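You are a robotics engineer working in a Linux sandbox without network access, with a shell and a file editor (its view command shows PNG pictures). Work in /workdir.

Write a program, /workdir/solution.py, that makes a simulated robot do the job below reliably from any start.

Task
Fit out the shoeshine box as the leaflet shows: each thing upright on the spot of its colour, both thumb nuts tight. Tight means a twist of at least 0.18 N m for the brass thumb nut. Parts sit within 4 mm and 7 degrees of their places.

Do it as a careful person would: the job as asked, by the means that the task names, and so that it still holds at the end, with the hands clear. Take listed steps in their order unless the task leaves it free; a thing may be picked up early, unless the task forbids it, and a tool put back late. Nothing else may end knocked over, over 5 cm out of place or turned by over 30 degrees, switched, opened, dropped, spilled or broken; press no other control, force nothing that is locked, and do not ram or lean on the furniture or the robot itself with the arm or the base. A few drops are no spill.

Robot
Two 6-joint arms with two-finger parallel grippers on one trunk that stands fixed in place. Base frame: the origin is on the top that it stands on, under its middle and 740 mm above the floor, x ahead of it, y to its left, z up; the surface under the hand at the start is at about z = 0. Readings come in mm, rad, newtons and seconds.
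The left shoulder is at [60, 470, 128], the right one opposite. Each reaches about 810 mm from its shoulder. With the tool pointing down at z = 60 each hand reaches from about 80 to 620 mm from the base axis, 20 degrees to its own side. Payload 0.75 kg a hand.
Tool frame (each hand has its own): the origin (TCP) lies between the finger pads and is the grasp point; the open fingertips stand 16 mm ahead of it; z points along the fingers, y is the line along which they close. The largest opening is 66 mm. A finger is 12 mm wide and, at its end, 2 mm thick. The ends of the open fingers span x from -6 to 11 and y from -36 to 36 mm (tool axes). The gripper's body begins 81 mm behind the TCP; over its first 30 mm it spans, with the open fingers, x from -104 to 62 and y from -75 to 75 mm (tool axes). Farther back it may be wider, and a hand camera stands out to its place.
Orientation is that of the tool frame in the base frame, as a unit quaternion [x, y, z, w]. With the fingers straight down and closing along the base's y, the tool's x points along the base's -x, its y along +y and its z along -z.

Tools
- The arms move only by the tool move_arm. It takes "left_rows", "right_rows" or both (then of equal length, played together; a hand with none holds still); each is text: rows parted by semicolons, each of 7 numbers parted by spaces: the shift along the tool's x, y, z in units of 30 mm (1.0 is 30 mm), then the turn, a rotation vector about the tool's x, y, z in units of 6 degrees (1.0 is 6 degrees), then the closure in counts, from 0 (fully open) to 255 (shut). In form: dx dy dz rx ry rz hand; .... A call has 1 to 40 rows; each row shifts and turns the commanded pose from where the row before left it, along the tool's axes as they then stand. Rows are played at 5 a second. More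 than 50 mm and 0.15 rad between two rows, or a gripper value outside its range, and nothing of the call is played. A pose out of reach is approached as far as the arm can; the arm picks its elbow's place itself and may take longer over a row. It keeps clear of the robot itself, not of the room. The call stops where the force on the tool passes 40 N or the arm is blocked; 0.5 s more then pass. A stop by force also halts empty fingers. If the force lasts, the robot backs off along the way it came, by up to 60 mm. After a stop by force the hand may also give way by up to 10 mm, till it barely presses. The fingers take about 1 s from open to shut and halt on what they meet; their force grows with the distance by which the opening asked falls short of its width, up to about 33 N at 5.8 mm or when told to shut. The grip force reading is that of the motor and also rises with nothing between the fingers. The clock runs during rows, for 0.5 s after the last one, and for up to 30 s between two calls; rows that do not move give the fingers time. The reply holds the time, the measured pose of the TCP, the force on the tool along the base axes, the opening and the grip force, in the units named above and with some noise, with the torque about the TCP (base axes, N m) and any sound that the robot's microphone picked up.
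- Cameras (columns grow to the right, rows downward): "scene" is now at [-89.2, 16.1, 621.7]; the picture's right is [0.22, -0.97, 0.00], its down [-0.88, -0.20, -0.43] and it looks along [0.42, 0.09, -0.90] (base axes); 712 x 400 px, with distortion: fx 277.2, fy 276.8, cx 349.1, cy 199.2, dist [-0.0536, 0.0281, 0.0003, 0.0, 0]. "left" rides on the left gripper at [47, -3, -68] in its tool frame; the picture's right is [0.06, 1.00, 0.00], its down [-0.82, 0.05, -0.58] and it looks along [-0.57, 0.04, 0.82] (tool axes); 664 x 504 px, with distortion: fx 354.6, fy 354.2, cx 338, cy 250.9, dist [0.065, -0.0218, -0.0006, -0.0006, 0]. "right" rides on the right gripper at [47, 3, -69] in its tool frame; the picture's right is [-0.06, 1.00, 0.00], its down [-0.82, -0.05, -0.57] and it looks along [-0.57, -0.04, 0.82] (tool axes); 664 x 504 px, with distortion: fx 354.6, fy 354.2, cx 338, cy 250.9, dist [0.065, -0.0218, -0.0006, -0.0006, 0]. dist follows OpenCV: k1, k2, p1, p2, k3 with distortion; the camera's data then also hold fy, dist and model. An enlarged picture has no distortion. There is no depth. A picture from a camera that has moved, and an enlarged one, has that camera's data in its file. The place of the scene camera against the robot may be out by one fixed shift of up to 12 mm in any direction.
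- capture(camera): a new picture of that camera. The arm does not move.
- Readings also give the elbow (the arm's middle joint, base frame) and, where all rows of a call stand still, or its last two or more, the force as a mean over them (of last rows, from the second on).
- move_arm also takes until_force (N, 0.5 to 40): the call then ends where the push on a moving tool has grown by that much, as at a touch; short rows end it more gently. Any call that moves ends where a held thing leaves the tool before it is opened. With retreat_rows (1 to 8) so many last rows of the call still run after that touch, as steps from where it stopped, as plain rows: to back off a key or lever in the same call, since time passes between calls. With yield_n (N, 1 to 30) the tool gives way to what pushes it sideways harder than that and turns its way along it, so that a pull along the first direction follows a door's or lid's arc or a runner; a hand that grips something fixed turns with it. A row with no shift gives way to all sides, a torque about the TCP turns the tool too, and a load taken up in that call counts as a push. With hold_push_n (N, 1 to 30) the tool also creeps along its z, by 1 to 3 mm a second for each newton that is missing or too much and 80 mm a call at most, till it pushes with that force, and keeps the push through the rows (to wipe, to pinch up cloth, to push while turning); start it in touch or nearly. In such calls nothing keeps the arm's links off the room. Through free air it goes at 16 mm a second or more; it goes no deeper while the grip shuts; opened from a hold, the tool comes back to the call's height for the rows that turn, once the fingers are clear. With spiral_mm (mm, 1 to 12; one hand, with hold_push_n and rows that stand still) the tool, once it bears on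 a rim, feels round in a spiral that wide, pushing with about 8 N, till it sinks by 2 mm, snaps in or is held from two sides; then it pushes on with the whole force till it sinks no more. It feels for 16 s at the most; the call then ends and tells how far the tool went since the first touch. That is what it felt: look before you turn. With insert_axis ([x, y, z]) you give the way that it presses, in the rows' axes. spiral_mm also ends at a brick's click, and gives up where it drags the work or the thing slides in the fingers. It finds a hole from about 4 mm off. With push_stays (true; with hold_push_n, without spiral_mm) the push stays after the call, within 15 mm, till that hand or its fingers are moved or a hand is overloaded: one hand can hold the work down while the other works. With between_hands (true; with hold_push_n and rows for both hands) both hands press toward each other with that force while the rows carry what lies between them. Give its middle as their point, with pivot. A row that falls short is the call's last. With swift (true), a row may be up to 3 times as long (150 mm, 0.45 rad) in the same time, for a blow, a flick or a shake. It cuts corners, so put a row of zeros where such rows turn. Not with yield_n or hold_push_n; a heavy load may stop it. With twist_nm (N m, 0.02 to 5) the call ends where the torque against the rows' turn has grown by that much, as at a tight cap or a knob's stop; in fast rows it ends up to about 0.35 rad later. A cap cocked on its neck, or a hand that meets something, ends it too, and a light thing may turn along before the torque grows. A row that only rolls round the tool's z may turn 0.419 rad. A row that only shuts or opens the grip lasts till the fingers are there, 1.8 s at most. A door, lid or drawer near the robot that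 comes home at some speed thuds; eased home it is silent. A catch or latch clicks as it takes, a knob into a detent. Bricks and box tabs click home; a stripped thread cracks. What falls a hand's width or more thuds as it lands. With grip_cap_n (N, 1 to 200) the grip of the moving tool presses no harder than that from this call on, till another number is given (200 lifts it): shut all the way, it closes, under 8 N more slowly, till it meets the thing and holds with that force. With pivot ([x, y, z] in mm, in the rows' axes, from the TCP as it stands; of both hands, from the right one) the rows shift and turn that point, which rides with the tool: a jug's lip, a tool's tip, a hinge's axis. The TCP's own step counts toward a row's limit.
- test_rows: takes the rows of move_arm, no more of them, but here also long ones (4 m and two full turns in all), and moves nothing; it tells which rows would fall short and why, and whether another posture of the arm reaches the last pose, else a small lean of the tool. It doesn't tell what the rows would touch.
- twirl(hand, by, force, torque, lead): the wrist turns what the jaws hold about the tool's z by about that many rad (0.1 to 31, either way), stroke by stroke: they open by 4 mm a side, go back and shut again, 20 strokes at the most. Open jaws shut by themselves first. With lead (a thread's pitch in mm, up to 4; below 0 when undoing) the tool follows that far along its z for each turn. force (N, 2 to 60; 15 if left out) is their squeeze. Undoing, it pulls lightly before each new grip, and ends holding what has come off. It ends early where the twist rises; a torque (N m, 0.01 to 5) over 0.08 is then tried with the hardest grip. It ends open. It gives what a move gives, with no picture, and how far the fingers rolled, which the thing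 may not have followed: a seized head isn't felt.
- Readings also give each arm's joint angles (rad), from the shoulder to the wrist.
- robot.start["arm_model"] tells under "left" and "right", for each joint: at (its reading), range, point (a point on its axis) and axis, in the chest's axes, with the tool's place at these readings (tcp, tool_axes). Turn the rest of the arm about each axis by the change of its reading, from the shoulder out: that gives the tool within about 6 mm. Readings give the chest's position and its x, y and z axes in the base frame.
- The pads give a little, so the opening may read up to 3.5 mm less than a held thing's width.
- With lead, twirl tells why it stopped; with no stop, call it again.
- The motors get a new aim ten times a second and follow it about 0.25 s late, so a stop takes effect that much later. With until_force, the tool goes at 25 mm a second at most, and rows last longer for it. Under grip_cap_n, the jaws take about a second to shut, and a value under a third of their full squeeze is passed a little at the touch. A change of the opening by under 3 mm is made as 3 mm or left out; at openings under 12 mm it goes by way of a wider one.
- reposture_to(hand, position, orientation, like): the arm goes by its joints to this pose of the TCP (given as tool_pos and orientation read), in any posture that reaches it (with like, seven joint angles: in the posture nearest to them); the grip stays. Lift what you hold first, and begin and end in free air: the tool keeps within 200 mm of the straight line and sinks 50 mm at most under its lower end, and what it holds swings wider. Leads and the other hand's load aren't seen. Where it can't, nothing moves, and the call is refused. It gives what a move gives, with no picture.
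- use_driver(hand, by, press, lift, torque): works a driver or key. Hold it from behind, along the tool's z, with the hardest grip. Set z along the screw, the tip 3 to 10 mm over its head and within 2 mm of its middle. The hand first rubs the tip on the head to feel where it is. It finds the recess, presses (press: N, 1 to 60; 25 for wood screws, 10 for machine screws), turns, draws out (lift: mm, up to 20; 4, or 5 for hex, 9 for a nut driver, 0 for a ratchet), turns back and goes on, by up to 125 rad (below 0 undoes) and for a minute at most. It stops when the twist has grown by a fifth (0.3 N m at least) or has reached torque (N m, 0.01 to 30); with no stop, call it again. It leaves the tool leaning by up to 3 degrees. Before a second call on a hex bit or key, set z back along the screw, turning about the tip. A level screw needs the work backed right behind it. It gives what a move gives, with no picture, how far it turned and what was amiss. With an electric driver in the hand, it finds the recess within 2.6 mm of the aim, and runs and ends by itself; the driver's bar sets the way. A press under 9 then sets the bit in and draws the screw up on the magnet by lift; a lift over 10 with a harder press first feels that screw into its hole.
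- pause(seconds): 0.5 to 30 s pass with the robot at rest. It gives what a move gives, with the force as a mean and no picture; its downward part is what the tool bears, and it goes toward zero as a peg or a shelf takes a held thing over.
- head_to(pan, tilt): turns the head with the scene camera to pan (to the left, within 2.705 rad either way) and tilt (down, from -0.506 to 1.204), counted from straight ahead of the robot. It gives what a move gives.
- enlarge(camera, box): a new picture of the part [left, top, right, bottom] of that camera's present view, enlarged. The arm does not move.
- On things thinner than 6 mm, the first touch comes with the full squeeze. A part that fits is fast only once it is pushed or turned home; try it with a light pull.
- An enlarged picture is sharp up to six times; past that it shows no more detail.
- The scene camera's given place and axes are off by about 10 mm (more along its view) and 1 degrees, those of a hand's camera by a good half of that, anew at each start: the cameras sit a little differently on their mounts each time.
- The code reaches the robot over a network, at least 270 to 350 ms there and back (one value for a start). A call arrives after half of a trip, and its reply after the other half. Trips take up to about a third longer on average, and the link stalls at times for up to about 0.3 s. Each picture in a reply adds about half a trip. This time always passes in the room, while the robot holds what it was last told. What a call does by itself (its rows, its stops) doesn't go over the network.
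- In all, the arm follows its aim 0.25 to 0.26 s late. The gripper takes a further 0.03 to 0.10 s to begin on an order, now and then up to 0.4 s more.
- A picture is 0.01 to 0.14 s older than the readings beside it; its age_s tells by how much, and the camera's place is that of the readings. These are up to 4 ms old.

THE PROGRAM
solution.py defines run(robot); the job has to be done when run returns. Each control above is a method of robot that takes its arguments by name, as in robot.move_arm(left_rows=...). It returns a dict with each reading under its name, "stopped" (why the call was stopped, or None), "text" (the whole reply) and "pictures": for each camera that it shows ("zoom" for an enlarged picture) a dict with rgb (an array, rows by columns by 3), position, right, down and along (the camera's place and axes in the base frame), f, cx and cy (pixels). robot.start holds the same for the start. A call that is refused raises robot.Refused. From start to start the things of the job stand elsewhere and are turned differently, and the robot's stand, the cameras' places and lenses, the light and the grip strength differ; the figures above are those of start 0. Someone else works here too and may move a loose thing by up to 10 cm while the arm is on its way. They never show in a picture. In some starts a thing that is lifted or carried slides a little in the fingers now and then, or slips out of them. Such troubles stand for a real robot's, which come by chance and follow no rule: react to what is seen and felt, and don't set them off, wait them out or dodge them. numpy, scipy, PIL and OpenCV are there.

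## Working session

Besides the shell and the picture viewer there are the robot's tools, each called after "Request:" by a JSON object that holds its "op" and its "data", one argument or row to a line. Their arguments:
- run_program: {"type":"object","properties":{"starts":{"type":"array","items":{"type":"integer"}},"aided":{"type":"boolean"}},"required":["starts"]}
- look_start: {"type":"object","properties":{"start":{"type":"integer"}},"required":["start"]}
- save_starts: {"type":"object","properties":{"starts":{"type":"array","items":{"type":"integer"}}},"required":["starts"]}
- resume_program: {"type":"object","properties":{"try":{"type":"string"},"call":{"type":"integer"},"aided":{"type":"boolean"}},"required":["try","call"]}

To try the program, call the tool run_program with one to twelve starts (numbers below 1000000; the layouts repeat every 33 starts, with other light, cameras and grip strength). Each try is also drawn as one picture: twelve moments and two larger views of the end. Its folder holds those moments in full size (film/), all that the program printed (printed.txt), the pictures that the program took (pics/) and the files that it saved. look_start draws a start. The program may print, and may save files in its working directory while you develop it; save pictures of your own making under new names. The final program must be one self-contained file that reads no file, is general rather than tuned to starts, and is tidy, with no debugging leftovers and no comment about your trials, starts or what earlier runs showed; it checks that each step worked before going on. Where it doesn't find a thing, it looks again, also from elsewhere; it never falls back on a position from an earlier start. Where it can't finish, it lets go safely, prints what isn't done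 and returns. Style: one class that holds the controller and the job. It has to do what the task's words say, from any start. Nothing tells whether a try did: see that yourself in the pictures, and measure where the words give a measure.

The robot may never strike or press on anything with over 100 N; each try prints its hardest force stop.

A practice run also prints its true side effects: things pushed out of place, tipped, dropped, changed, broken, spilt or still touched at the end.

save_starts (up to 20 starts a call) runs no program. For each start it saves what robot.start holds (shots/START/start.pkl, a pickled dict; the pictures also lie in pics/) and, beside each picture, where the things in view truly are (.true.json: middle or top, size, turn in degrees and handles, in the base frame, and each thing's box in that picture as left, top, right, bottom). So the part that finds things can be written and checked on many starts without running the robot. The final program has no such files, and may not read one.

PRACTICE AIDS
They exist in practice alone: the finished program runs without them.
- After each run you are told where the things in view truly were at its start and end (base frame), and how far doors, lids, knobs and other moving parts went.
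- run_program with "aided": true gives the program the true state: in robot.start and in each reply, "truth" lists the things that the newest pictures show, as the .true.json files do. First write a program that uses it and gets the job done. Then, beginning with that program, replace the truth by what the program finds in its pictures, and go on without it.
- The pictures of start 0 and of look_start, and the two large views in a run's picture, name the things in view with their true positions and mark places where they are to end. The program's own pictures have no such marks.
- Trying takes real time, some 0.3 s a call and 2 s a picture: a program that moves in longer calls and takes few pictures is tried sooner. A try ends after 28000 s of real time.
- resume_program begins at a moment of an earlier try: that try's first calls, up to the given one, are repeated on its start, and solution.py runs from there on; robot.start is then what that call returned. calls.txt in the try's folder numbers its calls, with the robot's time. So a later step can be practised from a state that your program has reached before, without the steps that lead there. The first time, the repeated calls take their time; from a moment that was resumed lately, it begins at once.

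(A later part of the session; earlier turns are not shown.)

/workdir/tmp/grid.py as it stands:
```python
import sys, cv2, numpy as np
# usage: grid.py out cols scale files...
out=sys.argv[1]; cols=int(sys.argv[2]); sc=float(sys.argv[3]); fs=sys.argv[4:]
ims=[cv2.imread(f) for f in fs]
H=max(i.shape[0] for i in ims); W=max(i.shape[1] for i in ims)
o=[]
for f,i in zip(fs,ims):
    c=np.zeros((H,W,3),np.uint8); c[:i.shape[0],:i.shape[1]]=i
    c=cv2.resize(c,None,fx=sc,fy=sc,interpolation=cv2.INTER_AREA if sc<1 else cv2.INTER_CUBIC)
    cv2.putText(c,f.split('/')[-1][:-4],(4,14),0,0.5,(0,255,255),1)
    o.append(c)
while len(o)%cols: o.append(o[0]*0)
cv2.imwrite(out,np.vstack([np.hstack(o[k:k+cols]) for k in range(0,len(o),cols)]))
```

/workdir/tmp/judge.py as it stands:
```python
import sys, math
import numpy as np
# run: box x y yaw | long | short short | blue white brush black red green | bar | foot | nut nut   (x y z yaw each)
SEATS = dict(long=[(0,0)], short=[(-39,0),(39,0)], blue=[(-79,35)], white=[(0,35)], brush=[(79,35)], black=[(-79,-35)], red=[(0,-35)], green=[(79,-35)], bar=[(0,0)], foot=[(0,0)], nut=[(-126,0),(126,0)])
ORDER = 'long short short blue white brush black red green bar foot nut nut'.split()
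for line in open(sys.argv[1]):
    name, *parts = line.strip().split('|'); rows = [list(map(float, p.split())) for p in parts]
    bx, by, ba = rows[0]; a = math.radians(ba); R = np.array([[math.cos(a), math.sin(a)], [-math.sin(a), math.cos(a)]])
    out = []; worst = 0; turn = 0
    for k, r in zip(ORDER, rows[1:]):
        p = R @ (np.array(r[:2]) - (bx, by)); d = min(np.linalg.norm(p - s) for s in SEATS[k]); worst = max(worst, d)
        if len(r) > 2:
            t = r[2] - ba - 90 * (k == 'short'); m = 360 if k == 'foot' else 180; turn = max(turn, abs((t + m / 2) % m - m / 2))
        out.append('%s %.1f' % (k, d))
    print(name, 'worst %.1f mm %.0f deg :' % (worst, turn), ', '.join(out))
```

Request:
{"op": "run_program", "data": {
  "starts": [1012,1013,1014,1015,1016,1017,1018,1019,1020,1021,1022,1023],
  "aided": false
}}

```text
start 1012: the program ran to its end; ended at 2150 s after 900 calls; force stops 0; side effects: none; picture: runs/052_start1012/film.png
truly, at the start (base frame, mm): shoeshine box middle [345.0, -10.0, 74.0], turned -83.0 degrees; long divider middle [286.0, 304.0, 34.0], turned -75.0 degrees; short divider middle [218.0, 286.0, 34.0], turned -75.0 degrees; short divider middle [252.0, 295.0, 34.0], turned -75.0 degrees; blue cleaner bottle middle [342.0, -392.0, 48.0], turned 164.0 degrees; white whitener bottle middle [490.0, -369.0, 48.0], turned -148.0 degrees; yellow dauber brush middle [364.0, -233.0, 39.0], turned -78.0 degrees; black cream jar middle [253.0, -322.0, 28.0], turned 41.0 degrees; red cream jar middle [126.0, -84.0, 28.0], turned -117.0 degrees; green cream jar middle [139.0, -310.0, 28.0], turned 22.0 degrees; bridge bar middle [201.0, -97.0, 12.0], turned -88.0 degrees; green footrest middle [445.0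, 287.0, 11.0], turned -101.0 degrees; brass thumb nut middle [480.0, -128.0, 8.0], turned -102.0 degrees; brass thumb nut middle [404.0, -429.0, 8.0], turned 57.0 degrees; leaflet middle [616.0, 27.0, 133.0], turned -91.0 degrees; wooden divider holder middle [252.0, 295.0, 13.0], turned -75.0 degrees
truly, at the end (base frame, mm): shoeshine box middle [343.0, -13.0, 74.0], turned -84.0 degrees; long divider middle [342.0, -13.0, 33.0], turned -84.0 degrees; short divider middle [339.0, 26.0, 33.0], turned 6.0 degrees; short divider middle [347.0, -51.0, 33.0], turned 7.0 degrees; blue cleaner bottle middle [368.0, 70.0, 59.0], turned -99.0 degrees; white whitener bottle middle [378.0, -10.0, 59.0], turned -112.0 degrees; yellow dauber brush middle [386.0, -89.0, 50.0], turned -25.0 degrees; black cream jar middle [300.0, 61.0, 39.0], turned 46.0 degrees; red cream jar middle [307.0, -16.0, 39.0], turned 145.0 degrees; green cream jar middle [316.0, -96.0, 39.0], turned -77.0 degrees; bridge bar middle [342.0, -13.0, 133.0], turned -84.0 degrees; green footrest middle [343.0, -14.0, 145.0], turned -83.0 degrees; brass thumb nut middle [356.0, -138.0, 142.0], turned 149.0 degrees; brass thumb nut middle [329.0, 113.0, 142.0], turned 85.0 degrees; wooden divider holder middle [243.0, 295.0, 13.0], turned -74.0 degrees
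The box is fitted out.

start 1013: the program ran to its end; ended at 2072 s after 871 calls; force stops 0; side effects: none; picture: runs/052_start1013/film.png
truly, at the start (base frame, mm): shoeshine box middle [337.0, -44.0, 74.0], turned -89.0 degrees; long divider middle [315.0, 263.0, 34.0], turned -81.0 degrees; short divider middle [246.0, 252.0, 34.0], turned -81.0 degrees; short divider middle [281.0, 257.0, 34.0], turned -81.0 degrees; blue cleaner bottle middle [342.0, -295.0, 48.0], turned -56.0 degrees; white whitener bottle middle [472.0, 41.0, 48.0], turned 151.0 degrees; yellow dauber brush middle [29.0, -171.0, 39.0], turned -35.0 degrees; black cream jar middle [129.0, -132.0, 28.0], turned 168.0 degrees; red cream jar middle [556.0, -391.0, 28.0], turned -16.0 degrees; green cream jar middle [198.0, -219.0, 28.0], turned -86.0 degrees; bridge bar middle [118.0, 223.0, 12.0], turned -126.0 degrees; green footrest middle [437.0, 243.0, 11.0], turned -87.0 degrees; brass thumb nut middle [413.0, -241.0, 8.0], turned -86.0 degrees; brass thumb nut middle [194.0, -424.0, 8.0], turned 141.0 degrees; wooden divider holder middle [281.0, 257.0, 13.0], turned -81.0 degrees; leaflet middle [622.0, -11.0, 133.0], turned -93.0 degrees
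truly, at the end (base frame, mm): shoeshine box middle [335.0, -45.0, 74.0], turned -90.0 degrees; long divider middle [335.0, -45.0, 33.0], turned -90.0 degrees; short divider middle [334.0, -84.0, 33.0], turned 0.0 degrees; short divider middle [335.0, -6.0, 33.0], turned 0.0 degrees; blue cleaner bottle middle [370.0, 34.0, 59.0], turned -11.0 degrees; white whitener bottle middle [370.0, -47.0, 59.0], turned 136.0 degrees; yellow dauber brush middle [370.0, -125.0, 50.0], turned -51.0 degrees; black cream jar middle [300.0, 35.0, 39.0], turned 94.0 degrees; red cream jar middle [299.0, -45.0, 39.0], turned 15.0 degrees; green cream jar middle [300.0, -125.0, 39.0], turned -176.0 degrees; bridge bar middle [335.0, -46.0, 133.0], turned 90.0 degrees; green footrest middle [334.0, -45.0, 145.0], turned -90.0 degrees; brass thumb nut middle [335.0, 81.0, 142.0], turned -87.0 degrees; brass thumb nut middle [334.0, -171.0, 142.0], turned 122.0 degrees; wooden divider holder middle [271.0, 259.0, 13.0], turned -79.0 degrees
The box is fitted out.

start 1014: the program ran to its end; ended at 1751 s after 742 calls; force stops 0; side effects: none; picture: runs/052_start1014/film.png
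truly, at the start (base frame, mm): shoeshine box middle [318.0, 30.0, 74.0], turned -91.0 degrees; long divider middle [322.0, 335.0, 34.0], turned -87.0 degrees; short divider middle [252.0, 331.0, 34.0], turned -87.0 degrees; short divider middle [287.0, 333.0, 34.0], turned -87.0 degrees; blue cleaner bottle middle [385.0, -312.0, 48.0], turned 34.0 degrees; white whitener bottle middle [269.0, -350.0, 48.0], turned -175.0 degrees; yellow dauber brush middle [205.0, -313.0, 39.0], turned 58.0 degrees; black cream jar middle [134.0, -142.0, 28.0], turned 90.0 degrees; red cream jar middle [457.0, -31.0, 28.0], turned 42.0 degrees; green cream jar middle [262.0, -182.0, 28.0], turned 1.0 degrees; bridge bar middle [136.0, 70.0, 12.0], turned -110.0 degrees; green footrest middle [443.0, 297.0, 11.0], turned -117.0 degrees; brass thumb nut middle [544.0, -200.0, 8.0], turned -140.0 degrees; brass thumb nut middle [424.0, -202.0, 8.0], turned -125.0 degrees; wooden divider holder middle [287.0, 333.0, 13.0], turned -87.0 degrees; leaflet middle [624.0, 86.0, 133.0], turned -91.0 degrees
truly, at the end (base frame, mm): shoeshine box middle [316.0, 30.0, 74.0], turned -91.0 degrees; long divider middle [316.0, 30.0, 33.0], turned -91.0 degrees; short divider middle [317.0, 69.0, 33.0], turned -1.0 degrees; short divider middle [315.0, -9.0, 33.0], turned -1.0 degrees; blue cleaner bottle middle [352.0, 109.0, 59.0], turned -56.0 degrees; white whitener bottle middle [350.0, 31.0, 59.0], turned -146.0 degrees; yellow dauber brush middle [351.0, -49.0, 50.0], turned 44.0 degrees; black cream jar middle [282.0, 110.0, 39.0], turned -165.0 degrees; red cream jar middle [280.0, 30.0, 39.0], turned 37.0 degrees; green cream jar middle [280.0, -50.0, 39.0], turned 121.0 degrees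; bridge bar middle [316.0, 29.0, 133.0], turned -90.0 degrees; green footrest middle [317.0, 29.0, 145.0], turned -91.0 degrees; brass thumb nut middle [315.0, -96.0, 142.0], turned 17.0 degrees; brass thumb nut middle [318.0, 156.0, 142.0], turned -174.0 degrees; wooden divider holder middle [272.0, 336.0, 13.0], turned -85.0 degrees
The box is fitted out.

start 1015: the program ran to its end; ended at 1681 s after 704 calls; force stops 0; side effects: none; picture: runs/052_start1015/film.png
truly, at the start (base frame, mm): shoeshine box middle [350.0, -19.0, 74.0], turned -91.0 degrees; long divider middle [165.0, 198.0, 34.0], turned -91.0 degrees; short divider middle [95.0, 199.0, 34.0], turned -91.0 degrees; short divider middle [130.0, 199.0, 34.0], turned -91.0 degrees; blue cleaner bottle middle [120.0, -206.0, 48.0], turned -33.0 degrees; white whitener bottle middle [290.0, -277.0, 48.0], turned 162.0 degrees; yellow dauber brush middle [95.0, -113.0, 39.0], turned 161.0 degrees; black cream jar middle [178.0, -396.0, 28.0], turned 29.0 degrees; red cream jar middle [320.0, -467.0, 28.0], turned -126.0 degrees; green cream jar middle [446.0, -306.0, 28.0], turned 114.0 degrees; bridge bar middle [231.0, 52.0, 12.0], turned 87.0 degrees; green footrest middle [430.0, 243.0, 11.0], turned 100.0 degrees; brass thumb nut middle [473.0, -194.0, 8.0], turned -138.0 degrees; brass thumb nut middle [310.0, -354.0, 8.0], turned -123.0 degrees; wooden divider holder middle [130.0, 199.0, 13.0], turned -91.0 degrees; leaflet middle [626.0, -29.0, 133.0], turned -89.0 degrees
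truly, at the end (base frame, mm): shoeshine box middle [348.0, -19.0, 74.0], turned -92.0 degrees; long divider middle [348.0, -19.0, 33.0], turned -92.0 degrees; short divider middle [347.0, -57.0, 33.0], turned 178.0 degrees; short divider middle [350.0, 20.0, 33.0], turned -2.0 degrees; blue cleaner bottle middle [387.0, 60.0, 59.0], turned -36.0 degrees; white whitener bottle middle [385.0, -19.0, 59.0], turned 175.0 degrees; yellow dauber brush middle [381.0, -99.0, 50.0], turned 111.0 degrees; black cream jar middle [315.0, 61.0, 39.0], turned -153.0 degrees; red cream jar middle [314.0, -16.0, 39.0], turned -68.0 degrees; green cream jar middle [311.0, -98.0, 39.0], turned 83.0 degrees; bridge bar middle [349.0, -20.0, 133.0], turned 88.0 degrees; green footrest middle [349.0, -20.0, 145.0], turned -91.0 degrees; brass thumb nut middle [344.0, -145.0, 142.0], turned -178.0 degrees; brass thumb nut middle [353.0, 107.0, 142.0], turned -49.0 degrees; wooden divider holder middle [126.0, 200.0, 13.0], turned -90.0 degrees
The box is fitted out.

start 1016: the program ran to its end; ended at 1757 s after 767 calls; force stops 0; side effects: none; picture: runs/052_start1016/film.png
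truly, at the start (base frame, mm): shoeshine box middle [282.0, -21.0, 74.0], turned -88.0 degrees; long divider middle [189.0, 270.0, 34.0], turned -75.0 degrees; short divider middle [121.0, 252.0, 34.0], turned -75.0 degrees; short divider middle [155.0, 261.0, 34.0], turned -75.0 degrees; blue cleaner bottle middle [423.0, -483.0, 48.0], turned 46.0 degrees; white whitener bottle middle [141.0, -237.0, 48.0], turned -98.0 degrees; yellow dauber brush middle [402.0, -119.0, 39.0], turned -173.0 degrees; black cream jar middle [228.0, -497.0, 28.0], turned -121.0 degrees; red cream jar middle [285.0, -282.0, 28.0], turned 112.0 degrees; green cream jar middle [432.0, -269.0, 28.0], turned -103.0 degrees; bridge bar middle [115.0, -41.0, 12.0], turned -106.0 degrees; green footrest middle [401.0, 247.0, 11.0], turned -90.0 degrees; brass thumb nut middle [70.0, -319.0, 8.0], turned -105.0 degrees; brass thumb nut middle [273.0, -409.0, 8.0], turned -127.0 degrees; leaflet middle [572.0, -22.0, 133.0], turned -90.0 degrees; wooden divider holder middle [155.0, 261.0, 13.0], turned -75.0 degrees
truly, at the end (base frame, mm): shoeshine box middle [284.0, -20.0, 74.0], turned -87.0 degrees; long divider middle [284.0, -19.0, 33.0], turned -87.0 degrees; short divider middle [286.0, -59.0, 33.0], turned 3.0 degrees; short divider middle [282.0, 19.0, 33.0], turned 3.0 degrees; blue cleaner bottle middle [316.0, 59.0, 59.0], turned 140.0 degrees; white whitener bottle middle [319.0, -19.0, 59.0], turned -109.0 degrees; yellow dauber brush middle [323.0, -97.0, 50.0], turned -124.0 degrees; black cream jar middle [246.0, 58.0, 39.0], turned 94.0 degrees; red cream jar middle [250.0, -22.0, 39.0], turned 114.0 degrees; green cream jar middle [252.0, -101.0, 39.0], turned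 -14.0 degrees; bridge bar middle [285.0, -19.0, 133.0], turned -87.0 degrees; green footrest middle [285.0, -20.0, 145.0], turned -87.0 degrees; brass thumb nut middle [291.0, -146.0, 142.0], turned -174.0 degrees; brass thumb nut middle [277.0, 106.0, 142.0], turned 173.0 degrees; wooden divider holder middle [152.0, 261.0, 13.0], turned -75.0 degrees
Setback: the nut 1 is not where it was
The box is fitted out.

start 1017: the program ran to its end; ended at 1759 s after 763 calls; force stops 0; side effects: none; picture: runs/052_start1017/film.png
truly, at the start (base frame, mm): shoeshine box middle [284.0, 18.0, 74.0], turned -95.0 degrees; long divider middle [291.0, 308.0, 34.0], turned -63.0 degrees; short divider middle [229.0, 276.0, 34.0], turned -63.0 degrees; short divider middle [260.0, 292.0, 34.0], turned -63.0 degrees; blue cleaner bottle middle [149.0, -172.0, 48.0], turned -90.0 degrees; white whitener bottle middle [418.0, -140.0, 48.0], turned -139.0 degrees; yellow dauber brush middle [211.0, -364.0, 39.0], turned -18.0 degrees; black cream jar middle [445.0, -290.0, 28.0], turned 8.0 degrees; red cream jar middle [296.0, -222.0, 28.0], turned 120.0 degrees; green cream jar middle [310.0, -314.0, 28.0], turned -90.0 degrees; bridge bar middle [146.0, 28.0, 12.0], turned -90.0 degrees; green footrest middle [420.0, 240.0, 11.0], turned 91.0 degrees; brass thumb nut middle [80.0, -302.0, 8.0], turned 95.0 degrees; brass thumb nut middle [408.0, 27.0, 8.0], turned 66.0 degrees; leaflet middle [567.0, 20.0, 133.0], turned -90.0 degrees; wooden divider holder middle [260.0, 292.0, 13.0], turned -63.0 degrees
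truly, at the end (base frame, mm): shoeshine box middle [283.0, 18.0, 74.0], turned -95.0 degrees; long divider middle [283.0, 18.0, 33.0], turned -95.0 degrees; short divider middle [286.0, 57.0, 33.0], turned -5.0 degrees; short divider middle [279.0, -21.0, 33.0], turned -5.0 degrees; blue cleaner bottle middle [325.0, 93.0, 59.0], turned -6.0 degrees; white whitener bottle middle [319.0, 16.0, 59.0], turned -114.0 degrees; yellow dauber brush middle [311.0, -63.0, 50.0], turned 22.0 degrees; black cream jar middle [255.0, 99.0, 39.0], turned -102.0 degrees; red cream jar middle [248.0, 19.0, 39.0], turned 131.0 degrees; green cream jar middle [242.0, -58.0, 39.0], turned -5.0 degrees; bridge bar middle [282.0, 17.0, 133.0], turned -95.0 degrees; green footrest middle [282.0, 17.0, 145.0], turned -95.0 degrees; brass thumb nut middle [273.0, -108.0, 142.0], turned -42.0 degrees; brass thumb nut middle [293.0, 143.0, 142.0], turned 44.0 degrees; wooden divider holder middle [254.0, 290.0, 13.0], turned -63.0 degrees
The box is fitted out.

start 1018: the program ran to its end; ended at 1844 s after 809 calls; force stops 0; side effects: none; picture: runs/052_start1018/film.png
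truly, at the start (base frame, mm): shoeshine box middle [349.0, 62.0, 74.0], turned -88.0 degrees; long divider middle [218.0, 299.0, 34.0], turned -105.0 degrees; short divider middle [151.0, 317.0, 34.0], turned -105.0 degrees; short divider middle [185.0, 308.0, 34.0], turned -105.0 degrees; blue cleaner bottle middle [319.0, -342.0, 48.0], turned -137.0 degrees; white whitener bottle middle [361.0, -150.0, 48.0], turned 92.0 degrees; yellow dauber brush middle [82.0, -173.0, 39.0], turned 69.0 degrees; black cream jar middle [566.0, -184.0, 28.0], turned -117.0 degrees; red cream jar middle [221.0, -299.0, 28.0], turned 139.0 degrees; green cream jar middle [364.0, -229.0, 28.0], turned -83.0 degrees; bridge bar middle [221.0, -15.0, 12.0], turned 84.0 degrees; green footrest middle [393.0, 379.0, 11.0], turned -54.0 degrees; brass thumb nut middle [485.0, 125.0, 8.0], turned 96.0 degrees; brass thumb nut middle [474.0, -20.0, 8.0], turned 100.0 degrees; wooden divider holder middle [185.0, 308.0, 13.0], turned -105.0 degrees; leaflet middle [620.0, 97.0, 133.0], turned -92.0 degrees
truly, at the end (base frame, mm): shoeshine box middle [348.0, 61.0, 74.0], turned -88.0 degrees; long divider middle [348.0, 61.0, 33.0], turned -88.0 degrees; short divider middle [348.0, 99.0, 33.0], turned -178.0 degrees; short divider middle [350.0, 21.0, 33.0], turned 2.0 degrees; blue cleaner bottle middle [382.0, 140.0, 59.0], turned -150.0 degrees; white whitener bottle middle [384.0, 61.0, 59.0], turned 79.0 degrees; yellow dauber brush middle [385.0, -17.0, 50.0], turned 101.0 degrees; black cream jar middle [311.0, 140.0, 39.0], turned -129.0 degrees; red cream jar middle [313.0, 59.0, 39.0], turned 157.0 degrees; green cream jar middle [316.0, -19.0, 39.0], turned -140.0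 degrees; bridge bar middle [348.0, 60.0, 133.0], turned 92.0 degrees; green footrest middle [348.0, 60.0, 145.0], turned -88.0 degrees; brass thumb nut middle [345.0, 187.0, 142.0], turned 93.0 degrees; brass thumb nut middle [352.0, -65.0, 142.0], turned 113.0 degrees; wooden divider holder middle [177.0, 311.0, 13.0], turned -104.0 degrees
The box is fitted out.

start 1019: the program ran to its end; ended at 1724 s after 723 calls; force stops 0; side effects: none; picture: runs/052_start1019/film.png
truly, at the start (base frame, mm): shoeshine box middle [324.0, 56.0, 74.0], turned -90.0 degrees; long divider middle [302.0, 393.0, 34.0], turned -88.0 degrees; short divider middle [232.0, 390.0, 34.0], turned -88.0 degrees; short divider middle [267.0, 391.0, 34.0], turned -88.0 degrees; blue cleaner bottle middle [228.0, -254.0, 48.0], turned 69.0 degrees; white whitener bottle middle [343.0, -281.0, 48.0], turned -159.0 degrees; yellow dauber brush middle [453.0, -73.0, 39.0], turned 74.0 degrees; black cream jar middle [267.0, -173.0, 28.0], turned 77.0 degrees; red cream jar middle [97.0, -181.0, 28.0], turned -178.0 degrees; green cream jar middle [181.0, -329.0, 28.0], turned 78.0 degrees; bridge bar middle [187.0, 101.0, 12.0], turned -83.0 degrees; green footrest middle [431.0, 329.0, 11.0], turned -32.0 degrees; brass thumb nut middle [347.0, -157.0, 8.0], turned -84.0 degrees; brass thumb nut middle [174.0, -171.0, 8.0], turned 114.0 degrees; leaflet middle [627.0, 7.0, 133.0], turned -89.0 degrees; wooden divider holder middle [267.0, 391.0, 13.0], turned -88.0 degrees
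truly, at the end (base frame, mm): shoeshine box middle [323.0, 53.0, 74.0], turned -91.0 degrees; long divider middle [323.0, 53.0, 33.0], turned -91.0 degrees; short divider middle [324.0, 92.0, 33.0], turned 179.0 degrees; short divider middle [322.0, 15.0, 33.0], turned -1.0 degrees; blue cleaner bottle middle [359.0, 132.0, 59.0], turned 98.0 degrees; white whitener bottle middle [358.0, 53.0, 59.0], turned -56.0 degrees; yellow dauber brush middle [357.0, -27.0, 50.0], turned 117.0 degrees; black cream jar middle [290.0, 132.0, 39.0], turned -44.0 degrees; red cream jar middle [288.0, 53.0, 39.0], turned 136.0 degrees; green cream jar middle [286.0, -24.0, 39.0], turned -178.0 degrees; bridge bar middle [323.0, 54.0, 133.0], turned -91.0 degrees; green footrest middle [323.0, 53.0, 145.0], turned -91.0 degrees; brass thumb nut middle [321.0, -73.0, 142.0], turned -31.0 degrees; brass thumb nut middle [325.0, 179.0, 142.0], turned 139.0 degrees; wooden divider holder middle [258.0, 392.0, 13.0], turned -87.0 degrees
The box is fitted out.

start 1020: the program ran to its end; ended at 1879 s after 819 calls; force stops 0; side effects: none; picture: runs/052_start1020/film.png
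truly, at the start (base frame, mm): shoeshine box middle [300.0, -123.0, 74.0], turned 94.0 degrees; long divider middle [174.0, 245.0, 34.0], turned -69.0 degrees; short divider middle [108.0, 220.0, 34.0], turned -69.0 degrees; short divider middle [141.0, 233.0, 34.0], turned -69.0 degrees; blue cleaner bottle middle [210.0, -582.0, 48.0], turned 25.0 degrees; white whitener bottle middle [209.0, -305.0, 48.0], turned 4.0 degrees; yellow dauber brush middle [60.0, -162.0, 39.0], turned 75.0 degrees; black cream jar middle [59.0, -226.0, 28.0], turned -179.0 degrees; red cream jar middle [399.0, -460.0, 28.0], turned 152.0 degrees; green cream jar middle [78.0, -331.0, 28.0], turned 166.0 degrees; bridge bar middle [148.0, -126.0, 12.0], turned -91.0 degrees; green footrest middle [332.0, 155.0, 11.0], turned 100.0 degrees; brass thumb nut middle [293.0, -426.0, 8.0], turned 128.0 degrees; brass thumb nut middle [277.0, -531.0, 8.0], turned -21.0 degrees; leaflet middle [519.0, -72.0, 133.0], turned -87.0 degrees; wooden divider holder middle [141.0, 233.0, 13.0], turned -69.0 degrees
truly, at the end (base frame, mm): shoeshine box middle [295.0, -127.0, 74.0], turned 96.0 degrees; long divider middle [295.0, -127.0, 33.0], turned -84.0 degrees; short divider middle [299.0, -166.0, 33.0], turned 6.0 degrees; short divider middle [290.0, -88.0, 33.0], turned -174.0 degrees; blue cleaner bottle middle [266.0, -209.0, 59.0], turned 136.0 degrees; white whitener bottle middle [259.0, -130.0, 59.0], turned 10.0 degrees; yellow dauber brush middle [252.0, -51.0, 50.0], turned 65.0 degrees; black cream jar middle [337.0, -203.0, 39.0], turned 127.0 degrees; red cream jar middle [331.0, -125.0, 39.0], turned 113.0 degrees; green cream jar middle [322.0, -45.0, 39.0], turned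 -140.0 degrees; bridge bar middle [294.0, -127.0, 133.0], turned -84.0 degrees; green footrest middle [295.0, -126.0, 145.0], turned 96.0 degrees; brass thumb nut middle [283.0, -2.0, 142.0], turned -62.0 degrees; brass thumb nut middle [307.0, -252.0, 142.0], turned -8.0 degrees; wooden divider holder middle [137.0, 229.0, 13.0], turned -71.0 degrees
Setback: the short divider 1 has turned in the fingers
Setback: the right hand fell short: stopped in row 5 (right hand): the held thing left the tool; the commanded pose is now the measured one
The box is fitted out.

start 1021: the program ran to its end; ended at 1838 s after 780 calls; force stops 0; side effects: none; picture: runs/052_start1021/film.png
truly, at the start (base frame, mm): shoeshine box middle [306.0, 72.0, 74.0], turned -88.0 degrees; long divider middle [249.0, 393.0, 34.0], turned -102.0 degrees; short divider middle [181.0, 408.0, 34.0], turned -102.0 degrees; short divider middle [215.0, 401.0, 34.0], turned -102.0 degrees; blue cleaner bottle middle [278.0, -104.0, 48.0], turned -92.0 degrees; white whitener bottle middle [131.0, -82.0, 48.0], turned 53.0 degrees; yellow dauber brush middle [346.0, -414.0, 39.0], turned -171.0 degrees; black cream jar middle [364.0, -167.0, 28.0], turned -18.0 degrees; red cream jar middle [276.0, -208.0, 28.0], turned 109.0 degrees; green cream jar middle [119.0, -323.0, 28.0], turned 147.0 degrees; bridge bar middle [95.0, 202.0, 12.0], turned -80.0 degrees; green footrest middle [487.0, 370.0, 11.0], turned -70.0 degrees; brass thumb nut middle [199.0, -101.0, 8.0], turned 88.0 degrees; brass thumb nut middle [170.0, 62.0, 8.0], turned -71.0 degrees; leaflet middle [524.0, 7.0, 133.0], turned -86.0 degrees; wooden divider holder middle [215.0, 401.0, 13.0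], turned -102.0 degrees
truly, at the end (base frame, mm): shoeshine box middle [305.0, 72.0, 74.0], turned -88.0 degrees; long divider middle [306.0, 72.0, 33.0], turned -88.0 degrees; short divider middle [304.0, 111.0, 33.0], turned -178.0 degrees; short divider middle [307.0, 33.0, 33.0], turned -178.0 degrees; blue cleaner bottle middle [339.0, 153.0, 59.0], turned 178.0 degrees; white whitener bottle middle [340.0, 75.0, 59.0], turned 84.0 degrees; yellow dauber brush middle [344.0, -5.0, 50.0], turned -95.0 degrees; black cream jar middle [269.0, 151.0, 39.0], turned -76.0 degrees; red cream jar middle [271.0, 71.0, 39.0], turned 125.0 degrees; green cream jar middle [273.0, -7.0, 39.0], turned -137.0 degrees; bridge bar middle [306.0, 72.0, 133.0], turned -88.0 degrees; green footrest middle [307.0, 72.0, 145.0], turned -88.0 degrees; brass thumb nut middle [309.0, -54.0, 142.0], turned -28.0 degrees; brass thumb nut middle [302.0, 198.0, 142.0], turned 6.0 degrees; wooden divider holder middle [207.0, 404.0, 13.0], turned -101.0 degrees
The box is fitted out.

start 1022: the program ran to its end; ended at 1778 s after 762 calls; force stops 0; side effects: none; picture: runs/052_start1022/film.png
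truly, at the start (base frame, mm): shoeshine box middle [334.0, 68.0, 74.0], turned 109.0 degrees; long divider middle [262.0, 377.0, 34.0], turned -86.0 degrees; short divider middle [192.0, 372.0, 34.0], turned -86.0 degrees; short divider middle [227.0, 375.0, 34.0], turned -86.0 degrees; blue cleaner bottle middle [124.0, -149.0, 48.0], turned 33.0 degrees; white whitener bottle middle [266.0, -301.0, 48.0], turned -173.0 degrees; yellow dauber brush middle [231.0, -134.0, 39.0], turned -170.0 degrees; black cream jar middle [299.0, -176.0, 28.0], turned -174.0 degrees; red cream jar middle [374.0, -221.0, 28.0], turned 154.0 degrees; green cream jar middle [473.0, -320.0, 28.0], turned -147.0 degrees; bridge bar middle [129.0, 66.0, 12.0], turned 75.0 degrees; green footrest middle [415.0, 435.0, 11.0], turned -59.0 degrees; brass thumb nut middle [110.0, -283.0, 8.0], turned 80.0 degrees; brass thumb nut middle [451.0, -161.0, 8.0], turned 138.0 degrees; leaflet middle [622.0, 43.0, 133.0], turned -90.0 degrees; wooden divider holder middle [227.0, 375.0, 13.0], turned -86.0 degrees
truly, at the end (base frame, mm): shoeshine box middle [333.0, 66.0, 74.0], turned 108.0 degrees; long divider middle [332.0, 66.0, 33.0], turned -72.0 degrees; short divider middle [320.0, 103.0, 33.0], turned -162.0 degrees; short divider middle [344.0, 28.0, 33.0], turned -162.0 degrees; blue cleaner bottle middle [325.0, -21.0, 59.0], turned -54.0 degrees; white whitener bottle middle [299.0, 54.0, 59.0], turned -155.0 degrees; yellow dauber brush middle [274.0, 130.0, 50.0], turned -77.0 degrees; black cream jar middle [389.0, 1.0, 39.0], turned -156.0 degrees; red cream jar middle [365.0, 75.0, 39.0], turned 22.0 degrees; green cream jar middle [341.0, 151.0, 39.0], turned 36.0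 degrees; bridge bar middle [333.0, 67.0, 133.0], turned 108.0 degrees; green footrest middle [333.0, 66.0, 145.0], turned 108.0 degrees; brass thumb nut middle [372.0, -54.0, 142.0], turned -99.0 degrees; brass thumb nut middle [293.0, 186.0, 142.0], turned 82.0 degrees; wooden divider holder middle [220.0, 376.0, 13.0], turned -86.0 degrees
The box is fitted out.

start 1023: the program ran to its end; ended at 1913 s after 791 calls; force stops 0; side effects: none; picture: runs/052_start1023/film.png
truly, at the start (base frame, mm): shoeshine box middle [297.0, 81.0, 74.0], turned -83.0 degrees; long divider middle [266.0, 369.0, 34.0], turned -100.0 degrees; short divider middle [197.0, 380.0, 34.0], turned -100.0 degrees; short divider middle [231.0, 374.0, 34.0], turned -100.0 degrees; blue cleaner bottle middle [386.0, -298.0, 48.0], turned 89.0 degrees; white whitener bottle middle [352.0, -358.0, 48.0], turned -14.0 degrees; yellow dauber brush middle [231.0, -120.0, 39.0], turned 125.0 degrees; black cream jar middle [139.0, -281.0, 28.0], turned -74.0 degrees; red cream jar middle [179.0, -206.0, 28.0], turned 151.0 degrees; green cream jar middle [271.0, -255.0, 28.0], turned 126.0 degrees; bridge bar middle [144.0, 42.0, 12.0], turned -90.0 degrees; green footrest middle [433.0, 331.0, 11.0], turned 42.0 degrees; brass thumb nut middle [255.0, -382.0, 8.0], turned -102.0 degrees; brass thumb nut middle [495.0, -344.0, 8.0], turned 14.0 degrees; leaflet middle [573.0, -40.0, 133.0], turned -91.0 degrees; wooden divider holder middle [231.0, 374.0, 13.0], turned -100.0 degrees
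truly, at the end (base frame, mm): shoeshine box middle [295.0, 79.0, 74.0], turned -84.0 degrees; long divider middle [295.0, 79.0, 33.0], turned -84.0 degrees; short divider middle [291.0, 118.0, 33.0], turned -175.0 degrees; short divider middle [299.0, 40.0, 33.0], turned -174.0 degrees; blue cleaner bottle middle [321.0, 160.0, 59.0], turned 5.0 degrees; white whitener bottle middle [329.0, 81.0, 59.0], turned -52.0 degrees; yellow dauber brush middle [337.0, 4.0, 50.0], turned 117.0 degrees; black cream jar middle [252.0, 155.0, 39.0], turned -156.0 degrees; red cream jar middle [259.0, 75.0, 39.0], turned 158.0 degrees; green cream jar middle [269.0, -5.0, 39.0], turned -123.0 degrees; bridge bar middle [295.0, 78.0, 133.0], turned -84.0 degrees; green footrest middle [295.0, 78.0, 145.0], turned -84.0 degrees; brass thumb nut middle [282.0, 204.0, 142.0], turned -130.0 degrees; brass thumb nut middle [307.0, -47.0, 142.0], turned 28.0 degrees; wooden divider holder middle [220.0, 377.0, 13.0], turned -99.0 degrees
The box is fitted out.
```

```bash
cd /workdir; cat > tmp/b052.txt <<'EOF'
1012|343 -13 -84|342 -13 -84|339 26 6|347 -51 7|368 70|378 -10|386 -89|300 61|307 -16|316 -96|342 -13 -84|343 -14 -83|356 -138|329 113
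1013|335 -45 -90|335 -45 -90|334 -84 0|335 -6 0|370 34|370 -47|370 -125|300 35|299 -45|300 -125|335 -46 90|334 -45 -90|335 81|334 -171
1014|316 30 -91|316 30 -91|317 69 -1|315 -9 -1|352 109|350 31|351 -49|282 110|280 30|280 -50|316 29 -90|317 29 -91|315 -96|318 156
1015|348 -19 -92|348 -19 -92|347 -57 178|350 20 -2|387 60|385 -19|381 -99|315 61|314 -16|311 -98|349 -20 88|349 -20 -91|344 -145|353 107
1016|284 -20 -87|284 -19 -87|286 -59 3|282 19 3|316 59|319 -19|323 -97|246 58|250 -22|252 -101|285 -19 -87|285 -20 -87|291 -146|277 106
1017|283 18 -95|283 18 -95|286 57 -5|279 -21 -5|325 93|319 16|311 -63|255 99|248 19|242 -58|282 17 -95|282 17 -95|273 -108|293 143
1018|348 61 -88|348 61 -88|348 99 -178|350 21 2|382 140|384 61|385 -17|311 140|313 59|316 -19|348 60 92|348 60 -88|345 187|352 -65
1019|323 53 -91|323 53 -91|324 92 179|322 15 -1|359 132|358 53|357 -27|290 132|288 53|286 -24|323 54 -91|323 53 -91|321 -73|325 179
1020|295 -127 96|295 -127 -84|299 -166 6|290 -88 -174|266 -209|259 -130|252 -51|337 -203|331 -125|322 -45|294 -127 -84|295 -126 96|283 -2|307 -252
1021|305 72 -88|306 72 -88|304 111 -178|307 33 -178|339 153|340 75|344 -5|269 151|271 71|273 -7|306 72 -88|307 72 -88|309 -54|302 198
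1022|333 66 108|332 66 -72|320 103 -162|344 28 -162|325 -21|299 54|274 130|389 1|365 75|341 151|333 67 108|333 66 108|372 -54|293 186
1023|295 79 -84|295 79 -84|291 118 -175|299 40 -174|321 160|329 81|337 4|252 155|259 75|269 -5|295 78 -84|295 78 -84|282 204|307 -47
EOF
python tmp/judge.py tmp/b052.txt; md5sum solution.py src_052/solution_final.py; ls runs/052_start1020; cat runs/052_start10*/printed.txt | sort | uniq -c
```

```text
1012 worst 1.7 mm 1 deg : long 1.0, short 0.2, short 0.8, blue 1.7, white 0.7, brush 1.1, black 0.9, red 1.4, green 0.9, bar 1.0, foot 1.0, nut 0.4, nut 1.1
1013 worst 2.0 mm 0 deg : long 0.0, short 1.0, short 0.0, blue 0.0, white 2.0, brush 1.0, black 1.0, red 1.0, green 1.0, bar 1.0, foot 1.0, nut 0.0, nut 1.0
1014 worst 1.9 mm 1 deg : long 0.0, short 0.3, short 0.3, blue 0.7, white 1.9, brush 1.5, black 0.6, red 1.2, green 1.7, bar 1.0, foot 1.4, nut 1.2, nut 0.2
1015 worst 2.4 mm 1 deg : long 0.0, short 1.0, short 0.6, blue 1.8, white 2.4, brush 0.8, black 0.8, red 2.0, green 1.5, bar 1.4, foot 1.4, nut 0.4, nut 0.6
1016 worst 2.1 mm 0 deg : long 1.0, short 0.1, short 0.1, blue 2.1, white 0.8, brush 0.1, black 1.4, red 1.0, green 1.2, bar 1.4, foot 1.0, nut 0.4, nut 0.4
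1017 worst 2.1 mm 0 deg : long 0.0, short 0.4, short 0.6, blue 0.7, white 1.5, brush 0.8, black 0.8, red 2.1, green 0.8, bar 1.4, foot 1.4, nut 1.1, nut 1.1
1018 worst 2.1 mm 0 deg : long 0.0, short 1.7, short 1.2, blue 2.1, white 1.6, brush 0.8, black 1.5, red 0.8, green 0.3, bar 1.0, foot 1.0, nut 1.4, nut 0.4
1019 worst 1.5 mm 0 deg : long 0.0, short 0.3, short 1.0, blue 0.7, white 0.6, brush 0.6, black 0.9, red 0.6, green 1.5, bar 1.0, foot 0.0, nut 0.2, nut 0.2
1020 worst 2.5 mm 0 deg : long 0.0, short 0.2, short 0.9, blue 2.5, white 1.4, brush 1.1, black 1.5, red 2.0, green 0.5, bar 1.0, foot 1.0, nut 1.2, nut 1.2
1021 worst 2.2 mm 0 deg : long 1.0, short 0.4, short 0.6, blue 2.0, white 1.8, brush 1.5, black 2.2, red 1.0, green 1.2, bar 1.0, foot 2.0, nut 0.4, nut 1.4
1022 worst 2.2 mm 0 deg : long 1.0, short 1.0, short 1.4, blue 1.4, white 1.4, brush 1.3, black 1.8, red 2.2, green 1.3, bar 1.0, foot 0.0, nut 0.2, nut 1.1
1023 worst 1.9 mm 1 deg : long 0.0, short 0.2, short 0.2, blue 1.3, white 1.8, brush 1.1, black 1.1, red 1.2, green 1.9, bar 1.0, foot 1.0, nut 0.4, nut 1.4
90825dad0b8ed4700afea866261299a8  solution.py
90825dad0b8ed4700afea866261299a8  src_052/solution_final.py
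calls.txt
film
film.png
pics
printed.txt
solution.py
      1 Setback: the nut 1 is not where it was
      1 Setback: the right hand fell short: stopped in row 5 (right hand): the held thing left the tool; the commanded pose is now the measured one
      1 Setback: the short divider 1 has turned in the fingers
     12 The box is fitted out.
```

View /workdir/runs/052_start1020/film.png

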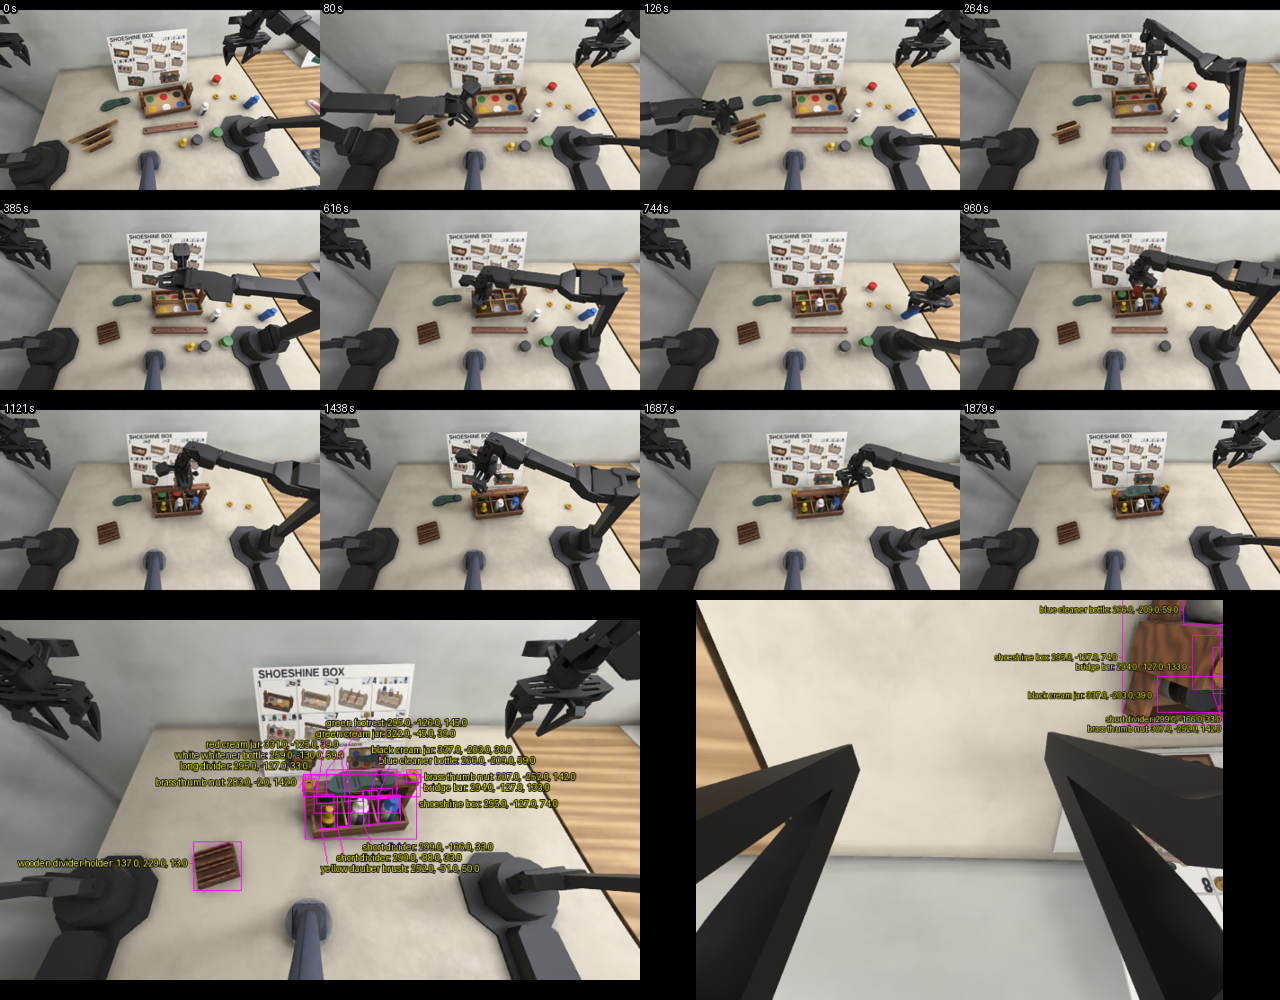

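```bash
cd /workdir; head -5 runs/052_start1020/calls.txt | cut -c1-300; grep -n -i "left the tool" runs/052_start10*/calls.txt | cut -c1-300; echo; grep -n -i -E "twist|twirl" runs/052_start1020/calls.txt | cut -c1-260 | tail -20; echo; grep -n -i -E "open\(|pickle|truth|aided|debug|trial|start [0-9]|earlier|imwrite|\.save|import " solution.py; grep -n "^class " solution.py; python -m pyflakes solution.py; awk 'length>100' solution.py | wc -l; grep -n -A48 "def tighten" solution.py
```

```text
1 3.0 s move_arm
2 6.0 s move_arm
3 7.4 s head_to
4 7.7 s capture
5 8.9 s enlarge


8:import math
9:from collections import Counter
10:from contextlib import suppress
11:from functools import lru_cache
12:from itertools import product
13:from types import SimpleNamespace
15:import cv2
16:import numpy as np
17:from scipy.spatial import ConvexHull
18:from scipy.spatial.transform import Rotation
858:class Trouble(Exception):
862:class ShoeshineJob:
0
1910:    def tighten(self, hand, name, seat):
1911-        """Runs a nut down its stud stroke by stroke, slowly at the end, until it is tight."""
1912-        arm = self.arms[hand]
1913-        arm.held = None
1914-        height = self.in_box(name)[2, 3] - BAR_TOP
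1915-        self.note(name, "box", shift(z=height) @ seat, (0.3, 0.3, 1.5, 0.005, 0.005, 0.001))
1916-        stopped = tight = False
1917-        for _ in range(16):
1918-            self.regrip(hand, name)
1919-            height, start = self.in_box(name)[2, 3] - BAR_TOP, arm.joints[5]
1920-            if stopped:
1921-                tight, stopped = self.bears_twist(hand), False
1922-                if tight:
1923-                    break
1924-            else:
1925-                stopped = not self.spin(hand, STROKE / 2 - start, 0.4 if height > 3 else 0.14,
1926-                                        twist_nm=0.15)
1927-            self.things[name].pose[2, 3] -= PITCH * (arm.joints[5] - start) / (2 * np.pi)
1928-        self.set_opening(hand, 44)
1929-        self.play(hand, self.raised(hand, arm.joints, 35)[1:])
1930-        if not tight or height > 2.5:
1931-            raise Trouble(f"the {name} does not get tight")
1932-
1933-    def in_box(self, name):
1934-        return inverse(self.where("box")) @ self.where(name)
1935-
1936-    # ------------------------------------------------------------------------ the leaflet's steps
1937-
1938-    def tour(self, hand, stations):
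1939-        """Takes a hand's camera to (place, yaw, lean) one by one, and looks for what is missing."""
1940-        ground, seen = self.ground(hand), 0
1941-        for place, yaw, lean in stations:
1942-            tool = self.viewpoint(hand, place, self.facing(hand, place, yaw, lean), 330, ground, 26)
1943-            if tool is not None:
1944-                self.travel(hand, tool, (40, 26))
1945-                view = self.snap(hand)
1946-                self.measure(view, hand + " fingers")
1947-                seen += "box" not in self.missing and bool(self.measure(view, "box"))
1948-                self.look_for_missing(view)
1949-        return seen
1950-
1951-    def search_table(self):
1952-        """Looks over the whole table with the hands' cameras until nothing is missing."""
1953-        for hand, side in (("right", -1), ("left", 1)):
1954-            for x, y in ((230, 200), (450, 60), (480, 400), (230, 520), (90, 150)):
1955-                if self.missing:
1956-                    self.tour(hand, [((x, side * y, 30), 0, 0.2)])
1957-            self.park(hand)
1958-
python3.13: No module named pyflakes
```

```bash
cd /workdir; grep -n -A22 "def bears_twist" solution.py; cmp solution.py runs/052_start1020/solution.py && echo same-as-tried; python tmp/grid.py tmp/ends052.png 4 0.5 $(for s in $(seq 1012 1023); do ls runs/052_start$s/film/* | sort | tail -1; done); ls runs/052_start1020/film
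```

```text
1902:    def bears_twist(self, hand):
1903-        """Turns on little by little; True as soon as the nut steadily bears the twist asked for."""
1904-        twists = [0.0]
1905-        while len(twists) < 24 and min(twists[-2:]) < TIGHT + WRIST_FRICTION:
1906-            self.spin(hand, 0.06 if twists[-1] < TIGHT + WRIST_FRICTION else 0.01)
1907-            twists.append(self.robot.pause(seconds=0.5)[hand + "_moment"][2])
1908-        return min(twists[-2:]) >= TIGHT + WRIST_FRICTION
1909-
1910-    def tighten(self, hand, name, seat):
1911-        """Runs a nut down its stud stroke by stroke, slowly at the end, until it is tight."""
1912-        arm = self.arms[hand]
1913-        arm.held = None
1914-        height = self.in_box(name)[2, 3] - BAR_TOP
1915-        self.note(name, "box", shift(z=height) @ seat, (0.3, 0.3, 1.5, 0.005, 0.005, 0.001))
1916-        stopped = tight = False
1917-        for _ in range(16):
1918-            self.regrip(hand, name)
1919-            height, start = self.in_box(name)[2, 3] - BAR_TOP, arm.joints[5]
1920-            if stopped:
1921-                tight, stopped = self.bears_twist(hand), False
1922-                if tight:
1923-                    break
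1924-            else:
same-as-tried
00_0s.png
01_80s.png
02_126s.png
03_264s.png
04_385s.png
05_616s.png
06_744s.png
07_960s.png
08_1121s.png
09_1438s.png
10_1687s.png
11_1879s.png
```

View /workdir/tmp/ends052.png

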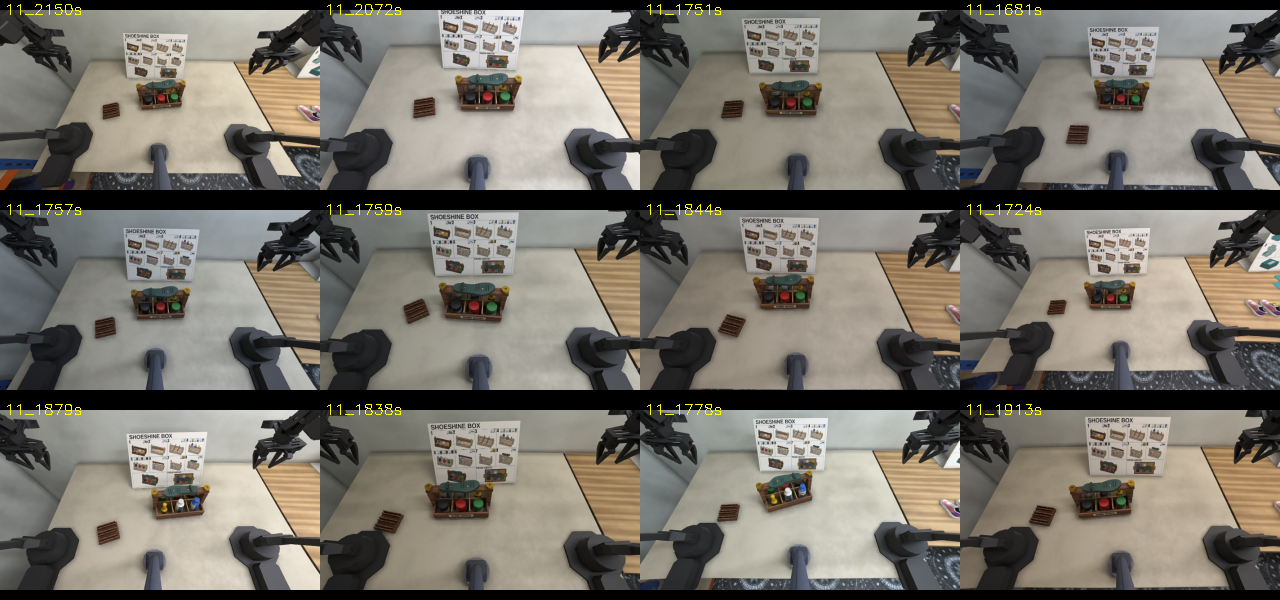

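```bash
cd /workdir; grep -n -E "^(TIGHT|WRIST_FRICTION)|TIGHT, WRIST" solution.py; md5sum solution.py
```

```text
850:PITCH, STROKE, TIGHT, WRIST_FRICTION = 1.25, 5.4, 0.18, 0.08
90825dad0b8ed4700afea866261299a8  solution.py
```

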